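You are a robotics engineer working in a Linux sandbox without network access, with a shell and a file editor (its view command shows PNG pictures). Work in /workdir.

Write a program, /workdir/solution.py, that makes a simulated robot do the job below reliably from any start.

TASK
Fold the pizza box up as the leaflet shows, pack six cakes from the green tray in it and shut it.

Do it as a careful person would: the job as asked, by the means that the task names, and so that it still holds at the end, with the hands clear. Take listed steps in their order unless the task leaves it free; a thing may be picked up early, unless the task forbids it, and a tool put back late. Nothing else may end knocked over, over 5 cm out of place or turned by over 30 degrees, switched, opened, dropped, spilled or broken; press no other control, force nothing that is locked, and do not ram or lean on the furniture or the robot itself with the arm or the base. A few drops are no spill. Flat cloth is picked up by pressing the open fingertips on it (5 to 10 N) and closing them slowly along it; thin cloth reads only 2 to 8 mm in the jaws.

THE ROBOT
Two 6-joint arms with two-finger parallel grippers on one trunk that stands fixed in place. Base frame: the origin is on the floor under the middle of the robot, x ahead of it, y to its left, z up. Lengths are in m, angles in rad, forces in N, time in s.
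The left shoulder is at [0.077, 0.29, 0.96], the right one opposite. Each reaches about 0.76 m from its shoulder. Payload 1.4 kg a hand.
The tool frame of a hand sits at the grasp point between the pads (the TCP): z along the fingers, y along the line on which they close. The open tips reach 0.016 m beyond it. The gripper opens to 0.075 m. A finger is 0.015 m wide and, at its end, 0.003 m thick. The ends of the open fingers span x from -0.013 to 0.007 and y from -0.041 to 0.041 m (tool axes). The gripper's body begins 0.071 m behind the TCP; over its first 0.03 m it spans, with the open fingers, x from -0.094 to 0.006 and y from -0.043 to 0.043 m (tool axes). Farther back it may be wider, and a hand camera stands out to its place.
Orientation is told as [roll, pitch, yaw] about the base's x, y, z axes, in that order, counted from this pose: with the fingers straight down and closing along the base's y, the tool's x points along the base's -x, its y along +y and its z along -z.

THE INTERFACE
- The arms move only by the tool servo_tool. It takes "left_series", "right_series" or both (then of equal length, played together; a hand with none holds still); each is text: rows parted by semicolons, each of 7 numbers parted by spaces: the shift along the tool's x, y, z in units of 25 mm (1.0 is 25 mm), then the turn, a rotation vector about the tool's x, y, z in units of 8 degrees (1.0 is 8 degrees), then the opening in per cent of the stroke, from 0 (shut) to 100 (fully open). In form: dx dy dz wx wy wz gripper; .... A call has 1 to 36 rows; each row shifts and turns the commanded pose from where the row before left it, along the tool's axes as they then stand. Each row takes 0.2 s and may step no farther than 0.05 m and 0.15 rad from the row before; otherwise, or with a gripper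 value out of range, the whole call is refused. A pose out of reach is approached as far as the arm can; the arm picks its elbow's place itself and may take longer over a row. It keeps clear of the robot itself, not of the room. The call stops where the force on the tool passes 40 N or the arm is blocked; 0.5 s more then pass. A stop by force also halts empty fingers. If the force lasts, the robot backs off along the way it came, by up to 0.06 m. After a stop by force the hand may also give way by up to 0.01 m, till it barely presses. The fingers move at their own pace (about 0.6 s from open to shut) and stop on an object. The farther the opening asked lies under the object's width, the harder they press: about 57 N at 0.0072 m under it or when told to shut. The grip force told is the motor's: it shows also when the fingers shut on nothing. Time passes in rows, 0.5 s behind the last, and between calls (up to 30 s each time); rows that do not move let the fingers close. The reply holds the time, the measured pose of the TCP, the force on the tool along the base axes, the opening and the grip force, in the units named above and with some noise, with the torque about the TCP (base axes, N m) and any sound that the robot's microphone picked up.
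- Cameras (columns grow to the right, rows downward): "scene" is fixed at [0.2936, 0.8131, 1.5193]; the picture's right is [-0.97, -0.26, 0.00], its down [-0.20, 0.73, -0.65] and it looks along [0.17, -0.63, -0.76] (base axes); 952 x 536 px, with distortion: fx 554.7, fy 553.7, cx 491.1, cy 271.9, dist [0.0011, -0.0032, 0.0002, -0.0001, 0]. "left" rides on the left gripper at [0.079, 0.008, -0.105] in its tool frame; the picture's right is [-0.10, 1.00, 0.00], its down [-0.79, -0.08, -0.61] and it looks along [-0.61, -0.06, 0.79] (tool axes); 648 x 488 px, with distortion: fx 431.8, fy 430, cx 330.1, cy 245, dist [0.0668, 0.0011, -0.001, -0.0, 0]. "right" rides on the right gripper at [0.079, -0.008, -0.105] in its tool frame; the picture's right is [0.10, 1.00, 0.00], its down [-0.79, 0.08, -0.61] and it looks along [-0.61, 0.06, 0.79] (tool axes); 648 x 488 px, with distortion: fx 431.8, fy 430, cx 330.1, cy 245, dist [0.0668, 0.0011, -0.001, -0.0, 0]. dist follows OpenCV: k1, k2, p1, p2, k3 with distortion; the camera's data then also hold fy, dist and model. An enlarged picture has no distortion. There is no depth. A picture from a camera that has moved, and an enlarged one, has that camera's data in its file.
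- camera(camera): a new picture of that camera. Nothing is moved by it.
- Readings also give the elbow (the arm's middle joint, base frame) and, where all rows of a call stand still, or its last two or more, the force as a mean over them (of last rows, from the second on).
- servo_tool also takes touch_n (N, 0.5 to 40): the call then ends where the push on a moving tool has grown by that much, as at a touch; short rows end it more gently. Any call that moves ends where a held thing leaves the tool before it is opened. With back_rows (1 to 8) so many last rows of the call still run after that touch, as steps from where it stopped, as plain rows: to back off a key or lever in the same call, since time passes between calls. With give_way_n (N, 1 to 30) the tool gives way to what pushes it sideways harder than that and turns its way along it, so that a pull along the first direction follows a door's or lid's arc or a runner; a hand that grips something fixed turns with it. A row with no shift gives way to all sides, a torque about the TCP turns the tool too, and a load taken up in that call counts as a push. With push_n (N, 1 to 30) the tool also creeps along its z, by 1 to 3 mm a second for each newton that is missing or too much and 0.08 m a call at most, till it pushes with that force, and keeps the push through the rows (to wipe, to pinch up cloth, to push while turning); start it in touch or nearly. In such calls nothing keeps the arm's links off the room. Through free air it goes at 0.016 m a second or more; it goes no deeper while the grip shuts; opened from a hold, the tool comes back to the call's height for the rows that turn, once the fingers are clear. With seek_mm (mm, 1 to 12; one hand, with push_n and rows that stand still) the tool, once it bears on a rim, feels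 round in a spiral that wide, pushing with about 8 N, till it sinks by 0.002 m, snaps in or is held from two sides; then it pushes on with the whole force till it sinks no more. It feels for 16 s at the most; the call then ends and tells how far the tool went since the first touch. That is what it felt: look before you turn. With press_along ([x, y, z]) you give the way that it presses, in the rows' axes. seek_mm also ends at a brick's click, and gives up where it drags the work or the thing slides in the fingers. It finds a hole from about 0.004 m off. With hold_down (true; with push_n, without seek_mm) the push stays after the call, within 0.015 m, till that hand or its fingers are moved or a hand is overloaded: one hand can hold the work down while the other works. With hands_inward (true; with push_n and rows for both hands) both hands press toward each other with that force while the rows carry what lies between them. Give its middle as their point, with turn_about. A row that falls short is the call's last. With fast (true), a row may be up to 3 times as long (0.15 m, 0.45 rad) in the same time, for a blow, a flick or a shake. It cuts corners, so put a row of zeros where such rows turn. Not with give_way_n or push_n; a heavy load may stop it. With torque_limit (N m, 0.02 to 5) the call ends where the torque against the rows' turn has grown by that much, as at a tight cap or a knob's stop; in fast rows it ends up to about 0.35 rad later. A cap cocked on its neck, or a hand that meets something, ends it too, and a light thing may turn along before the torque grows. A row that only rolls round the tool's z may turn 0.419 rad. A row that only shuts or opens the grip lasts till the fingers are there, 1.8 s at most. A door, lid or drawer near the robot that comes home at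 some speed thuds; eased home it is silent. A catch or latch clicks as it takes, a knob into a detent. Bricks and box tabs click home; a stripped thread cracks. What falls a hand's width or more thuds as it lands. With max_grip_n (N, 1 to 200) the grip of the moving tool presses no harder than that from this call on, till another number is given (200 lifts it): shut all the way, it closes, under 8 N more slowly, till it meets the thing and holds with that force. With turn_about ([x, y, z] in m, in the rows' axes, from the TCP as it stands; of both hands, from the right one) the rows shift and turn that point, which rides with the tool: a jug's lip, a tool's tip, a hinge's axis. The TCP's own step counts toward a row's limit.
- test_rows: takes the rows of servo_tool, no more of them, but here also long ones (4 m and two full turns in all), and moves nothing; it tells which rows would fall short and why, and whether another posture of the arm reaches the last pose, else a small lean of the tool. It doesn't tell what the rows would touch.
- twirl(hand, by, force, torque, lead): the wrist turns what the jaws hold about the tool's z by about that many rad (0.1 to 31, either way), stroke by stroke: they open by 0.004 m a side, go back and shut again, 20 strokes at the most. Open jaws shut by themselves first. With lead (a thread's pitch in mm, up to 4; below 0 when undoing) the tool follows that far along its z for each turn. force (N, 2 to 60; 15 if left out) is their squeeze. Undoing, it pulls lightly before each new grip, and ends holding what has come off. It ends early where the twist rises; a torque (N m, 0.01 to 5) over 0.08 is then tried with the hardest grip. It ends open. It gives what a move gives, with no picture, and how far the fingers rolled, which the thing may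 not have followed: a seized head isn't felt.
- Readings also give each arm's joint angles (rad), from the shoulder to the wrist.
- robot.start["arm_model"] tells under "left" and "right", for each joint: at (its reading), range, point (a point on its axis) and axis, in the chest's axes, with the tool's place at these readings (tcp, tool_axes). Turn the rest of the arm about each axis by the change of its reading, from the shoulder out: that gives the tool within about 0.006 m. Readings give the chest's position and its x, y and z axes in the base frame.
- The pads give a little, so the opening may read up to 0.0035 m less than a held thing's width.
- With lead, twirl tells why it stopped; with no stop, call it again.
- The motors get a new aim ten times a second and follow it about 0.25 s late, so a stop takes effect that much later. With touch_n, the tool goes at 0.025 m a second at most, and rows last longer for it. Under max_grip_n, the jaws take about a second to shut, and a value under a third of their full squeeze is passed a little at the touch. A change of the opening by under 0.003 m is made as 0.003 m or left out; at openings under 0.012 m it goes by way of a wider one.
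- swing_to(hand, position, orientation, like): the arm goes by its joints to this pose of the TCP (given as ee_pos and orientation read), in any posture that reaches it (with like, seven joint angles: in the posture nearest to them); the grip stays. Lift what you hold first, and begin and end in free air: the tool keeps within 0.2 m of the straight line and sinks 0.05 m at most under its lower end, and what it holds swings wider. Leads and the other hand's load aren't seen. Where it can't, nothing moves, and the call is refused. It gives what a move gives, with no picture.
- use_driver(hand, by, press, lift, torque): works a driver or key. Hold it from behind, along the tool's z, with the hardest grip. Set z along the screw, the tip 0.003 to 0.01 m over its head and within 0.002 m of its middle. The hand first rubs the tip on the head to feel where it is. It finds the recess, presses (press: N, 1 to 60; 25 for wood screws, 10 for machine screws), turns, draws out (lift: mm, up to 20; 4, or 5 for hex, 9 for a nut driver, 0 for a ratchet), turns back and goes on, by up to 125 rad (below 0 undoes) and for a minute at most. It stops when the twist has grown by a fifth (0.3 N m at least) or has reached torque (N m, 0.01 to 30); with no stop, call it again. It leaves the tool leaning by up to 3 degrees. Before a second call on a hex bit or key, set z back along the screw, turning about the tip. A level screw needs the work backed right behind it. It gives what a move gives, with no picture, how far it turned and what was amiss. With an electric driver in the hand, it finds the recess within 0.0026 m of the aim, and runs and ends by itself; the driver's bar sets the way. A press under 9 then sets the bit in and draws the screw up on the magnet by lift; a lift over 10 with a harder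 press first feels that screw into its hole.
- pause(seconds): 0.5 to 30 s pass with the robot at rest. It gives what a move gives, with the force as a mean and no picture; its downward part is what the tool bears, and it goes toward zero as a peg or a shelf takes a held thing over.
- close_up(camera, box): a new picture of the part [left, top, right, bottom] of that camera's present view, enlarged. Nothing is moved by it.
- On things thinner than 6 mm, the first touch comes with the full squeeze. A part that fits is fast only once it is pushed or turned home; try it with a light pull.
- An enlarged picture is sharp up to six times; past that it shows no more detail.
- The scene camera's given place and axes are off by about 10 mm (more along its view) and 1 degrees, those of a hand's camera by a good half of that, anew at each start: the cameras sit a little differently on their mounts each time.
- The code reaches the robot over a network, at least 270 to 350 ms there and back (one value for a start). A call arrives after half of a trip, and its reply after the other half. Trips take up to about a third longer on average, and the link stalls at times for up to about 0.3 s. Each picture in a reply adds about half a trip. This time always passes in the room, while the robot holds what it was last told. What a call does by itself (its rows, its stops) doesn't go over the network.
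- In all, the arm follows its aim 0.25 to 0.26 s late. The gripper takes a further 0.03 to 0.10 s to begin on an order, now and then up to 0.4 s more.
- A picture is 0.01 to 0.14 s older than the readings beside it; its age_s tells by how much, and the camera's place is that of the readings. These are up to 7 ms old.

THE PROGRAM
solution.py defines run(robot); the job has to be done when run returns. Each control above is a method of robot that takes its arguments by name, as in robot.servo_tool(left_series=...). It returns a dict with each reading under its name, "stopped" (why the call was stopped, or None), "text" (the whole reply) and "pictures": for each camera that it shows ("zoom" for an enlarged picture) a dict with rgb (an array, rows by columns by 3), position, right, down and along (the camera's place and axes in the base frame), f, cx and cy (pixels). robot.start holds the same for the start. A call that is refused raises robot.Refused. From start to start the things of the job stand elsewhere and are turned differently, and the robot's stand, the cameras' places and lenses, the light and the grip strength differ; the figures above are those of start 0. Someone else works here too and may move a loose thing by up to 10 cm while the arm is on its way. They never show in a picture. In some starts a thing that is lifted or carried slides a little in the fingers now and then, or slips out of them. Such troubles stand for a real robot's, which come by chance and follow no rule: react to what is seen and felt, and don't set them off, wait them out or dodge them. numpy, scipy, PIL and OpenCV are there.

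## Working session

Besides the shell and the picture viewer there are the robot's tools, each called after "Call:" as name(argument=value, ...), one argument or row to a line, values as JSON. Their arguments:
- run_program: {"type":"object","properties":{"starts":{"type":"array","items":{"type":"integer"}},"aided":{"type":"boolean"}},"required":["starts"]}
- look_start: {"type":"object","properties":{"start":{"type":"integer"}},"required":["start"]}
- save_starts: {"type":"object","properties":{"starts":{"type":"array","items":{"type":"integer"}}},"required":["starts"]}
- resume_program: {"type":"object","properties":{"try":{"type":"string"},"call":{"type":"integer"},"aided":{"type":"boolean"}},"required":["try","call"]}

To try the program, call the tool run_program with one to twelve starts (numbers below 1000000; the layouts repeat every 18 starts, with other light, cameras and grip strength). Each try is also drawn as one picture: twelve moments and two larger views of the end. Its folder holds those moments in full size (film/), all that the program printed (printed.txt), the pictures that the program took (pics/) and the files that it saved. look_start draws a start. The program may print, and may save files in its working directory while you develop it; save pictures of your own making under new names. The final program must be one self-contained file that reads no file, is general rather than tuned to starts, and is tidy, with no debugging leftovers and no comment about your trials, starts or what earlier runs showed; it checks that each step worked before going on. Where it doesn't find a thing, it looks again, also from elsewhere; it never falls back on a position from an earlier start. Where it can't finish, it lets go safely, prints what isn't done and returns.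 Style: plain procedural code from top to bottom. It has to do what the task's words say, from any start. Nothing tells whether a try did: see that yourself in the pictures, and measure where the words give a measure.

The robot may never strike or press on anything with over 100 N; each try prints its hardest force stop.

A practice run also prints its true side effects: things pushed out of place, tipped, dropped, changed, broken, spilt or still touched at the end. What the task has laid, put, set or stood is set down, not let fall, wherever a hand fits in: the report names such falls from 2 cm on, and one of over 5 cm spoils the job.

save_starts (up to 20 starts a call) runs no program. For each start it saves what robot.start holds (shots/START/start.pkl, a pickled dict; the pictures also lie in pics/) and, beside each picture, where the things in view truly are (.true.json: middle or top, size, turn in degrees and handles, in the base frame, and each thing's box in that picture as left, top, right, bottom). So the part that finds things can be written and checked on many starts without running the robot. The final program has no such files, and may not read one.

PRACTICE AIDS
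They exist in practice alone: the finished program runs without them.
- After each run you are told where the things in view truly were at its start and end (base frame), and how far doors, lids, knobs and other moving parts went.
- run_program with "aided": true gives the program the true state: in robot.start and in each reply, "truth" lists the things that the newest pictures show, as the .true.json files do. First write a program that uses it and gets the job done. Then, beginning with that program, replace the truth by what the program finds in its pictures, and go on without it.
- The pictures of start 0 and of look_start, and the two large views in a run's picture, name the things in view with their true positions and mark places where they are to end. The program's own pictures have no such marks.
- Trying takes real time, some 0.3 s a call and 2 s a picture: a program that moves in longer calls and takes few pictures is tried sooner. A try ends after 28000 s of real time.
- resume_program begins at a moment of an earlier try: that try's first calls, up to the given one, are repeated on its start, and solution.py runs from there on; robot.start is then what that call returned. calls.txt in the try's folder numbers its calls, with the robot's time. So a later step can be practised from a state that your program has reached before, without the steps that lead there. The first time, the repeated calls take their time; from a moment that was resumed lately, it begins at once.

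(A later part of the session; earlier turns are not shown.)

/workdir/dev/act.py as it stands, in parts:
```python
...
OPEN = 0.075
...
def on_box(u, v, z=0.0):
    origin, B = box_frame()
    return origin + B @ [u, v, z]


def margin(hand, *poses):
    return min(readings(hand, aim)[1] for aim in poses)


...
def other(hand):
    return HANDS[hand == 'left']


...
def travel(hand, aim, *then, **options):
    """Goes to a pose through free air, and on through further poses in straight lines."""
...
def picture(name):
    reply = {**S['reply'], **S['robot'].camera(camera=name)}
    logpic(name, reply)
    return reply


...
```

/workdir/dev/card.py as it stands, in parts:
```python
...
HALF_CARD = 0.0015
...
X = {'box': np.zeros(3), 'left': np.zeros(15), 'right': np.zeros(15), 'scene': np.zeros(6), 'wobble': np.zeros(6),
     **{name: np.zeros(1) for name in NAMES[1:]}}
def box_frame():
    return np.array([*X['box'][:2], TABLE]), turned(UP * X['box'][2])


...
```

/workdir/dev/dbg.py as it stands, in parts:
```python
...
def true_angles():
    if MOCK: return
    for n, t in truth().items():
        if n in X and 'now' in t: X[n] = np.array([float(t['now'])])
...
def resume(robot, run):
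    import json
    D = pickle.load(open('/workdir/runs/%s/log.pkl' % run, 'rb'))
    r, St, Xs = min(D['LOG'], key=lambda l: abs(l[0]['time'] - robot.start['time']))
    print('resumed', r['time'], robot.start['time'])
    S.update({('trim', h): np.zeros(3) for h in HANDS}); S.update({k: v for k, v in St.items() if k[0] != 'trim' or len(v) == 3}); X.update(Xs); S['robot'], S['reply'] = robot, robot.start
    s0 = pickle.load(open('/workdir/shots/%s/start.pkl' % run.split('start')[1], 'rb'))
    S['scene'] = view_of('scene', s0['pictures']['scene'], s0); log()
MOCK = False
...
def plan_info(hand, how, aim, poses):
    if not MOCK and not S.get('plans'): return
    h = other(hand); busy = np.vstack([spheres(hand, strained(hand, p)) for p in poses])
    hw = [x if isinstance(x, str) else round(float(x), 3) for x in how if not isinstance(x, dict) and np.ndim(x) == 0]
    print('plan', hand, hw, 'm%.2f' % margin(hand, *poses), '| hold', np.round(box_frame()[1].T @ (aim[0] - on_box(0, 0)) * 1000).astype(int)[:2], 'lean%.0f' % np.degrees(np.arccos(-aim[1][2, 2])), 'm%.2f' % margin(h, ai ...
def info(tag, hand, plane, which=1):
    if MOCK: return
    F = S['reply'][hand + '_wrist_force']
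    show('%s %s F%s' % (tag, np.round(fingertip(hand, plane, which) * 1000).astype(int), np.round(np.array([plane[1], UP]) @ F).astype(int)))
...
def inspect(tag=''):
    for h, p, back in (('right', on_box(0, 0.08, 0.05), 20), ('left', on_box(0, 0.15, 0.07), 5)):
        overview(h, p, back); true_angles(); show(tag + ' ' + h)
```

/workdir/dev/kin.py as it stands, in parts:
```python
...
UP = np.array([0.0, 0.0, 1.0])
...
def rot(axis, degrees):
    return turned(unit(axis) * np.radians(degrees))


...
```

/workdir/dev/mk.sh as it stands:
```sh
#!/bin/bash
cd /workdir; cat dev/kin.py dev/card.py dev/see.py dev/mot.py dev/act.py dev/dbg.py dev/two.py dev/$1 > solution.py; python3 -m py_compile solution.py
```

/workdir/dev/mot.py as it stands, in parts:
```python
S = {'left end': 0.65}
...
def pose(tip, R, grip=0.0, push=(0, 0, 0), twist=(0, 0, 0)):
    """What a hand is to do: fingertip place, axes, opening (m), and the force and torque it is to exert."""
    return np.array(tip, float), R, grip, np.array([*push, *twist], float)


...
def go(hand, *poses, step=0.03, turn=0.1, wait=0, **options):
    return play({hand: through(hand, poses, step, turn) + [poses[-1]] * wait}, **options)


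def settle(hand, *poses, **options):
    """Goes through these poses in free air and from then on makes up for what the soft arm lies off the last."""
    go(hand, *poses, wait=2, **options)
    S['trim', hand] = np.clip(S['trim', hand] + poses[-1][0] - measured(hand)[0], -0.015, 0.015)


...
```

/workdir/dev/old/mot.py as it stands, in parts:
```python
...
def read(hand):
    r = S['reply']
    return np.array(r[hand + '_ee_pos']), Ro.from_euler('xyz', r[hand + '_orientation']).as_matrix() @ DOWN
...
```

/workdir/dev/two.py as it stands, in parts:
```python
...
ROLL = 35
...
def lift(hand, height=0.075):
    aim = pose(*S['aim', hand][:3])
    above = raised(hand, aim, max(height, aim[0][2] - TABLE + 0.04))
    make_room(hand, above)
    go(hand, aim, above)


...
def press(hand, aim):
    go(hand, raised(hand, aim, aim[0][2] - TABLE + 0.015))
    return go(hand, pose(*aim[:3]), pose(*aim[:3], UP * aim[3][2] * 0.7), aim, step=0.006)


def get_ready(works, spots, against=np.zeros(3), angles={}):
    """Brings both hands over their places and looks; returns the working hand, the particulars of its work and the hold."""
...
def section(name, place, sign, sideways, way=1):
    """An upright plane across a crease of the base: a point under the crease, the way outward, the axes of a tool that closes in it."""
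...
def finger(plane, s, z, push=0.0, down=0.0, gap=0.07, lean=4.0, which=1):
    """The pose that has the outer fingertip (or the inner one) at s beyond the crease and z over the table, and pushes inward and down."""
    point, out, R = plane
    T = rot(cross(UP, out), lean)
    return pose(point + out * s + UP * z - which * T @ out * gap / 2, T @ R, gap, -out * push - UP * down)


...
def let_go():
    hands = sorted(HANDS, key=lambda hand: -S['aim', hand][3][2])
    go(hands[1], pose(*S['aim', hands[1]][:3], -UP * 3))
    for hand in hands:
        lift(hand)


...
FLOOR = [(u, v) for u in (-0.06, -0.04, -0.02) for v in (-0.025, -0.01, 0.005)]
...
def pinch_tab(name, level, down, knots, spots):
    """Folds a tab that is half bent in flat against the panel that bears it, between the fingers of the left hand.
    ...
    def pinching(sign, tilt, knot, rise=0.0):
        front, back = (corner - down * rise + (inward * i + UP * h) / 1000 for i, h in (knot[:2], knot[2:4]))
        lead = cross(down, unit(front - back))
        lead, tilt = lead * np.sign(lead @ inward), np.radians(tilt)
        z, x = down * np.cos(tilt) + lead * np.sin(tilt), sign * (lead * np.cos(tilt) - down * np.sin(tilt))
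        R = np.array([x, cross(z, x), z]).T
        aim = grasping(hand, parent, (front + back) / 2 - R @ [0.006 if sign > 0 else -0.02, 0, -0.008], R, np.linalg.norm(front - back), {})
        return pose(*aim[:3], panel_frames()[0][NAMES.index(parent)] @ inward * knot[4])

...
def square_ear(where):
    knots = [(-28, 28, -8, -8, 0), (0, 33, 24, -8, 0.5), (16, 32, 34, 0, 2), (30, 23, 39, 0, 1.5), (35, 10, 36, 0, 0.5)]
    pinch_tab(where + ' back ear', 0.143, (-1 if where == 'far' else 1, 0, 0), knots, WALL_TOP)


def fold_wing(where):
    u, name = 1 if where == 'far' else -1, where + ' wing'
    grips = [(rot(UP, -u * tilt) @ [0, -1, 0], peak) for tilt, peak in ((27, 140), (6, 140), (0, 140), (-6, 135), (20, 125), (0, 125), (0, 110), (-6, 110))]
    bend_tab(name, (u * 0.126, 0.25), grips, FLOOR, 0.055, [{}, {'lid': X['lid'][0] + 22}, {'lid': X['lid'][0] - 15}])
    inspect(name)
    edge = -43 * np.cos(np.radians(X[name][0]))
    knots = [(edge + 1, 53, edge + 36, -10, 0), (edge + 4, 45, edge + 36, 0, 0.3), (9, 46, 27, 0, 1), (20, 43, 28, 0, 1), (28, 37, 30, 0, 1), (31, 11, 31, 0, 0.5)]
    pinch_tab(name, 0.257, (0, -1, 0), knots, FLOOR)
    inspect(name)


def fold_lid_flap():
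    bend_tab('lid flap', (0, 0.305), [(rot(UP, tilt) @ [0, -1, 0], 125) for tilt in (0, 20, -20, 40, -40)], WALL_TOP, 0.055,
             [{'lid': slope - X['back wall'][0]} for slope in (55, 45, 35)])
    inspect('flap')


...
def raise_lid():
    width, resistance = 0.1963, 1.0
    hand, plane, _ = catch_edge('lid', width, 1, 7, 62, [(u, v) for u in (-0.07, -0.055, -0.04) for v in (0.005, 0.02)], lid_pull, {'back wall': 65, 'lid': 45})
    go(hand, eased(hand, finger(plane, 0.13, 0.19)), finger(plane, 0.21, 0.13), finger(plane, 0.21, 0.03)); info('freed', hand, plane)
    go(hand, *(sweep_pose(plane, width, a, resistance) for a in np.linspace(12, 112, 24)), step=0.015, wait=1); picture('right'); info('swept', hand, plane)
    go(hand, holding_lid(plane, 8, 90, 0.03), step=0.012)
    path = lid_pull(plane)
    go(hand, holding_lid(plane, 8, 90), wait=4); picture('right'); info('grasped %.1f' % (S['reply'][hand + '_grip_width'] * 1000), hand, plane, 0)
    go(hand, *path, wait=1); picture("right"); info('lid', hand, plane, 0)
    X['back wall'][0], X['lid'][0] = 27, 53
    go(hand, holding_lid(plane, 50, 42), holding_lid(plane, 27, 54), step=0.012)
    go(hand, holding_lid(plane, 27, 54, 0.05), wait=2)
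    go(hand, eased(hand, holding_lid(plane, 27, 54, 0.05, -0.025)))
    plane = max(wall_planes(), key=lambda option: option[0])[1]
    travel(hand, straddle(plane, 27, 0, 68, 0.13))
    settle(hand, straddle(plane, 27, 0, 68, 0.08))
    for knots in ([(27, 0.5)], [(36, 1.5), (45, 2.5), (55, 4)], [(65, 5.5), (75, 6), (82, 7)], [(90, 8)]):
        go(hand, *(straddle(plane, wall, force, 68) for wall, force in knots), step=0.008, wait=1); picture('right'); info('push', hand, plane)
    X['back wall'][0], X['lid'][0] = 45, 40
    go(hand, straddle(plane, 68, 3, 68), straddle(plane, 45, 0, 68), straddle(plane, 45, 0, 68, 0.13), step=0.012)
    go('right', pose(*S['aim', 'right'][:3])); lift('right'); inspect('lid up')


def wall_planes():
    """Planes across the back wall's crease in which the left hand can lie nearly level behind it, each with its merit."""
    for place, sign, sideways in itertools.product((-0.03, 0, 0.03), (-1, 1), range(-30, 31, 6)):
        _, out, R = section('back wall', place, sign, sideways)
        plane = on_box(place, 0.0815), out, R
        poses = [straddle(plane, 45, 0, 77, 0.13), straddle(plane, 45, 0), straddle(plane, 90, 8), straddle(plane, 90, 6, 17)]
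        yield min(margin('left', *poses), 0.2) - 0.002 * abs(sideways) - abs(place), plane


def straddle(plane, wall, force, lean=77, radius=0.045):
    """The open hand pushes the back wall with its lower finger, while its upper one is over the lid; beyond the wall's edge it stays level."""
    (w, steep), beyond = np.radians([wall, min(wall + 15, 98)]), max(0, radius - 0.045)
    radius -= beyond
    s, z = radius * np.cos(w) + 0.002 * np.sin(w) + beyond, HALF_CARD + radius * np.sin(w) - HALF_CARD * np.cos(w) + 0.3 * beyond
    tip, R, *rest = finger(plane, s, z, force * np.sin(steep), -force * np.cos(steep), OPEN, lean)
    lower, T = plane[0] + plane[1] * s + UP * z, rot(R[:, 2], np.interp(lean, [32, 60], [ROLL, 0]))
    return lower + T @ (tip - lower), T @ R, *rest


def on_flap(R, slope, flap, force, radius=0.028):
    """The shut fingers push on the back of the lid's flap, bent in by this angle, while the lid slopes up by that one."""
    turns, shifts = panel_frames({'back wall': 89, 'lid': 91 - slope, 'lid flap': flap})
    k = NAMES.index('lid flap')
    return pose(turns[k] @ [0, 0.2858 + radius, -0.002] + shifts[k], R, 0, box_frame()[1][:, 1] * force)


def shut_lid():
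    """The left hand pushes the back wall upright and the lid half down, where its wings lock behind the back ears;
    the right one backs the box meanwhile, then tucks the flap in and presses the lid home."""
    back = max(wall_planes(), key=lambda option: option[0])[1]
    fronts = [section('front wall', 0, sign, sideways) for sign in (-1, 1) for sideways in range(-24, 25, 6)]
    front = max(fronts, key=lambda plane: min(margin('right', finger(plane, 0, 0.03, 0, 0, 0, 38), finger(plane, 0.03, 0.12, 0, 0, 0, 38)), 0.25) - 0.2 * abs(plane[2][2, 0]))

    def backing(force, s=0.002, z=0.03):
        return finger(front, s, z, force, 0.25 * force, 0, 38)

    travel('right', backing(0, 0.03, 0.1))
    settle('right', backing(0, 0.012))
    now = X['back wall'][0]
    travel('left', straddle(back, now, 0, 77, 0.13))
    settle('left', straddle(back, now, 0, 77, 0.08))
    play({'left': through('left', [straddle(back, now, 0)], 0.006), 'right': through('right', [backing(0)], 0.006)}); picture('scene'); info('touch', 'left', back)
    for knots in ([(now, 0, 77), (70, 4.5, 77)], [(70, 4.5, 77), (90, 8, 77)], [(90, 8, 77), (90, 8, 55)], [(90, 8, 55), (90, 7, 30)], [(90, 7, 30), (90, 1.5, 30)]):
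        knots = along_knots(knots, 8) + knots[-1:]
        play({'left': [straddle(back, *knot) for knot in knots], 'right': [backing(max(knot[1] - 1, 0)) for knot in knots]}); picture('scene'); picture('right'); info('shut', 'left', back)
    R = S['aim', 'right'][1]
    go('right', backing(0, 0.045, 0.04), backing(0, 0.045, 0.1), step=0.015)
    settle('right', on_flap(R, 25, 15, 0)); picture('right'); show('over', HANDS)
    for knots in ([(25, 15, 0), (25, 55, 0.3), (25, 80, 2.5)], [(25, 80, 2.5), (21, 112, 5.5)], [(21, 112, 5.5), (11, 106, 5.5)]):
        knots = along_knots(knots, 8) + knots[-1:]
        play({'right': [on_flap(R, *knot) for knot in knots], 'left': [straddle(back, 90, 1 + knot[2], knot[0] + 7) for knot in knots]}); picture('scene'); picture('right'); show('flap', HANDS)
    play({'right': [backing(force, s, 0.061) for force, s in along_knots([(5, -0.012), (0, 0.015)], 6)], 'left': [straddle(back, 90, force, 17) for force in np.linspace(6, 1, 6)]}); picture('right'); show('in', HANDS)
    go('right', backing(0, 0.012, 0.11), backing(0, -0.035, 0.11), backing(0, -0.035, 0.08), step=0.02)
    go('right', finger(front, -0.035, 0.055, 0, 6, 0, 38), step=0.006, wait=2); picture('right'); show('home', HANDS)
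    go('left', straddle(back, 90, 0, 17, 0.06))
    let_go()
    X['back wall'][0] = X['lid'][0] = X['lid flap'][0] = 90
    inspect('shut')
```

View /workdir/runs/064_start3/film.png

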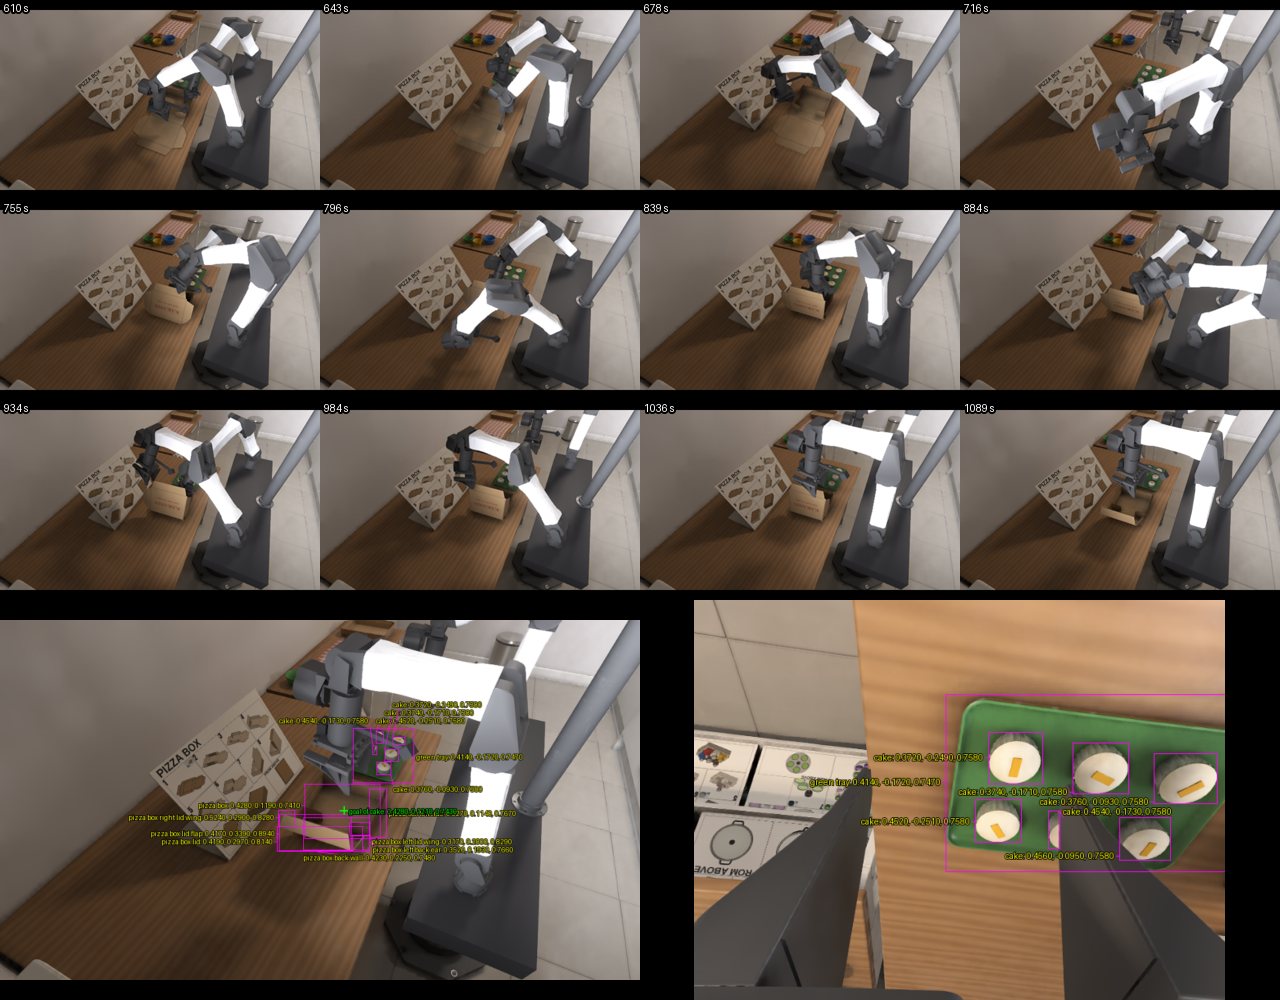

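```bash
cd /workdir && python3 - <<'E'
s=open('dev/two.py').read()
s=s.replace("[0.006 if sign > 0 else -0.02, 0, -0.008]","[0.006 if sign > 0 else -0.013, 0, -0.008]")
a=s.index("    edge = -43 * np.cos"); b=s.index("    pinch_tab(name, 0.257")
s=s[:a]+'''    edge = -43 * np.cos(np.radians(X[name][0]))
    knots = [(edge - 9, 30, edge + 12, -12, 0), (0, 33, 24, -8, 1.5), (14, 33, 32, 0, 3), (21, 26, 30, 0, 3), (25, 17, 28, 0, 2), (26, 9, 26, 0, 1)]
'''+s[b:]
s=s.replace("(35, 10, 36, 0, 0.5)]","(32, 10, 33, 0, 0.5)]")
a=s.index("    plane = max(wall_planes(), key=lambda option: option[0])[1]\n    travel(hand, straddle(plane, 27"); b=s.index("def on_flap(")
s=s[:a]+'''    go('right', pose(*S['aim', 'right'][:3])); lift('right'); inspect('lid up')


def wall_planes():
    """Planes across the back wall's crease in which the left hand can lie nearly level behind it, each with its merit."""
    for place, sign, sideways in itertools.product((-0.03, 0, 0.03), (-1, 1), range(-30, 31, 6)):
        _, out, R = section('back wall', place, sign, sideways)
        plane = on_box(place, 0.0815), out, R
        poses = [straddle(plane, 22, 0, 0.09), straddle(plane, 45, 0), straddle(plane, 90, 8), straddle(plane, 90, 6, 0, 17)]
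        yield min(margin('left', *poses), 0.2) - 0.002 * abs(sideways) - abs(place), plane


def straddle(plane, wall, force, behind=0.0, lean=None):
    """The open hand pushes the back wall with its lower finger, while its upper one is over the lid."""
    lean = lean or np.interp(wall, [22, 50], [67, 75])
    w, steep = np.radians([wall, min(wall + 15, 98)])
    s, z = 0.045 * np.cos(w) + 0.002 * np.sin(w) + behind, HALF_CARD + 0.045 * np.sin(w) - HALF_CARD * np.cos(w) + 0.3 * max(behind - 0.035, 0)
    tip, R, *rest = finger(plane, s, z, force * np.sin(steep), -force * np.cos(steep), OPEN, lean)
    lower, T = plane[0] + plane[1] * s + UP * z, rot(R[:, 2], np.interp(lean, [32, 60], [ROLL, 0]))
    return lower + T @ (tip - lower), T @ R, *rest


def push_wall():
    """Pushes the back wall upright."""
    hand, now = 'left', max(22, X['back wall'][0])
    works = [(hand, merit, [straddle(plane, now, 0, 0.09), straddle(plane, 45, 2), straddle(plane, 90, 7)], plane) for merit, plane in wall_planes()]
    hand, plane, stance = get_ready(works, FLOOR, box_frame()[1][:, 1] * 2)
    press(other(hand), stance)
    plane = on_box(0, 0.0815) + box_frame()[1][:, 0] * (box_frame()[1][:, 0] @ (plane[0] - on_box(0, 0))), *plane[1:]
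    settle(hand, straddle(plane, now, 0, 0.035))
    for walls in ((now,), (now + 10, now + 20), (65, 78), (90,)):
        go(hand, *(straddle(plane, wall, np.interp(wall, [now, 70, 90], [1, 5.5, 8])) for wall in walls), step=0.008, wait=1); picture('right'); info('push', hand, plane)
    X['back wall'][0], X['lid'][0] = 45, 40
    go(hand, straddle(plane, 90, 0, 0.02), straddle(plane, 90, 0, 0.1), step=0.012)
    let_go(); inspect('wall up')


'''+s[b:]
s=s.replace("straddle(back, now, 0, 77, 0.13)","straddle(back, now, 0, 0.09)").replace("straddle(back, now, 0, 77, 0.08)","straddle(back, now, 0, 0.035)")
s=s.replace("for knots in ([(now, 0, 77), (70, 4.5, 77)], [(70, 4.5, 77), (90, 8, 77)], [(90, 8, 77), (90, 8, 55)], [(90, 8, 55), (90, 7, 30)], [(90, 7, 30), (90, 1.5, 30)]):",
"for knots in ([(now, 0, 0, 74), (70, 4.5, 0, 75)], [(70, 4.5, 0, 75), (90, 8, 0, 75)], [(90, 8, 0, 75), (90, 8, 0, 55)], [(90, 8, 0, 55), (90, 7, 0, 31)], [(90, 7, 0, 31), (90, 1.5, 0, 31)]):")
s=s.replace("straddle(back, 90, 1 + knot[2], knot[0] + 7)","straddle(back, 90, 1 + knot[2], 0, knot[0] + 7)").replace("straddle(back, 90, force, 17)","straddle(back, 90, force, 0, 17)").replace("straddle(back, 90, 0, 17, 0.06)","straddle(back, 90, 0, 0.015, 17)")
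open('dev/two.py','w').write(s)
s=open('dev/dbg.py').read()
s=s.replace("if not isinstance(x, dict) and np.ndim(x) == 0]","if not isinstance(x, (dict, np.ndarray))]")
open('dev/dbg.py','w').write(s)
E
cat > dev/e29.py <<'E'


def pinch_wing(name):
    edge = -43 * np.cos(np.radians(X[name][0]))
    knots = [(edge - 9, 30, edge + 12, -12, 0), (0, 33, 24, -8, 1.5), (14, 33, 32, 0, 3), (21, 26, 30, 0, 3), (25, 17, 28, 0, 2), (26, 9, 26, 0, 1)]
    pinch_tab(name, 0.257, (0, -1, 0), knots, FLOOR)
    inspect(name)


def run(robot):
    resume(robot, '064_start3'); true_angles(); S['plans'] = True; S['left end'] = 0.186 + 0.49
    pinch_wing('near wing'); fold_wing('far'); fold_lid_flap()
    if MOCK: X['back wall'][0] = 14; X['lid'][0] = 37
    push_wall()
    if MOCK: shut_lid()
E
awk '$2>866 && $2<872' runs/064_start3/calls.txt
```

```text
372 866.1 s servo_tool
373 869.3 s servo_tool
374 869.6 s camera
```

```bash
cd /workdir && ls dev && wc -l dev/*.py | tail -50 && cat dev/e29.py
```

```text
act.py
card.py
dbg.py
e16.py
e17.py
e18.py
e19.py
e20.py
e21.py
e22.py
e23.py
e24.py
e25.py
e26.py
e27.py
e28.py
e29.py
geo.py
kin.py
lay.py
lg.py
mk.sh
mock.py
mot.py
old
old_pinch.py
old_wall.py
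ov.py
plan.py
see.py
sheet.py
two.py
util.py
  137 dev/act.py
   81 dev/card.py
  109 dev/dbg.py
    5 dev/e16.py
    6 dev/e17.py
   14 dev/e18.py
    7 dev/e19.py
    6 dev/e20.py
   27 dev/e21.py
    5 dev/e22.py
   11 dev/e23.py
    8 dev/e24.py
    6 dev/e25.py
    6 dev/e26.py
    7 dev/e27.py
    7 dev/e28.py
   15 dev/e29.py
   17 dev/geo.py
   65 dev/kin.py
   13 dev/lay.py
    6 dev/lg.py
   45 dev/mock.py
  141 dev/mot.py
   33 dev/old_pinch.py
   25 dev/old_wall.py
   22 dev/ov.py
   12 dev/plan.py
  213 dev/see.py
   14 dev/sheet.py
  537 dev/two.py
   19 dev/util.py
 1619 total


def pinch_wing(name):
    edge = -43 * np.cos(np.radians(X[name][0]))
    knots = [(edge - 9, 30, edge + 12, -12, 0), (0, 33, 24, -8, 1.5), (14, 33, 32, 0, 3), (21, 26, 30, 0, 3), (25, 17, 28, 0, 2), (26, 9, 26, 0, 1)]
    pinch_tab(name, 0.257, (0, -1, 0), knots, FLOOR)
    inspect(name)


def run(robot):
    resume(robot, '064_start3'); true_angles(); S['plans'] = True; S['left end'] = 0.186 + 0.49
    pinch_wing('near wing'); fold_wing('far'); fold_lid_flap()
    if MOCK: X['back wall'][0] = 14; X['lid'][0] = 37
    push_wall()
    if MOCK: shut_lid()
```

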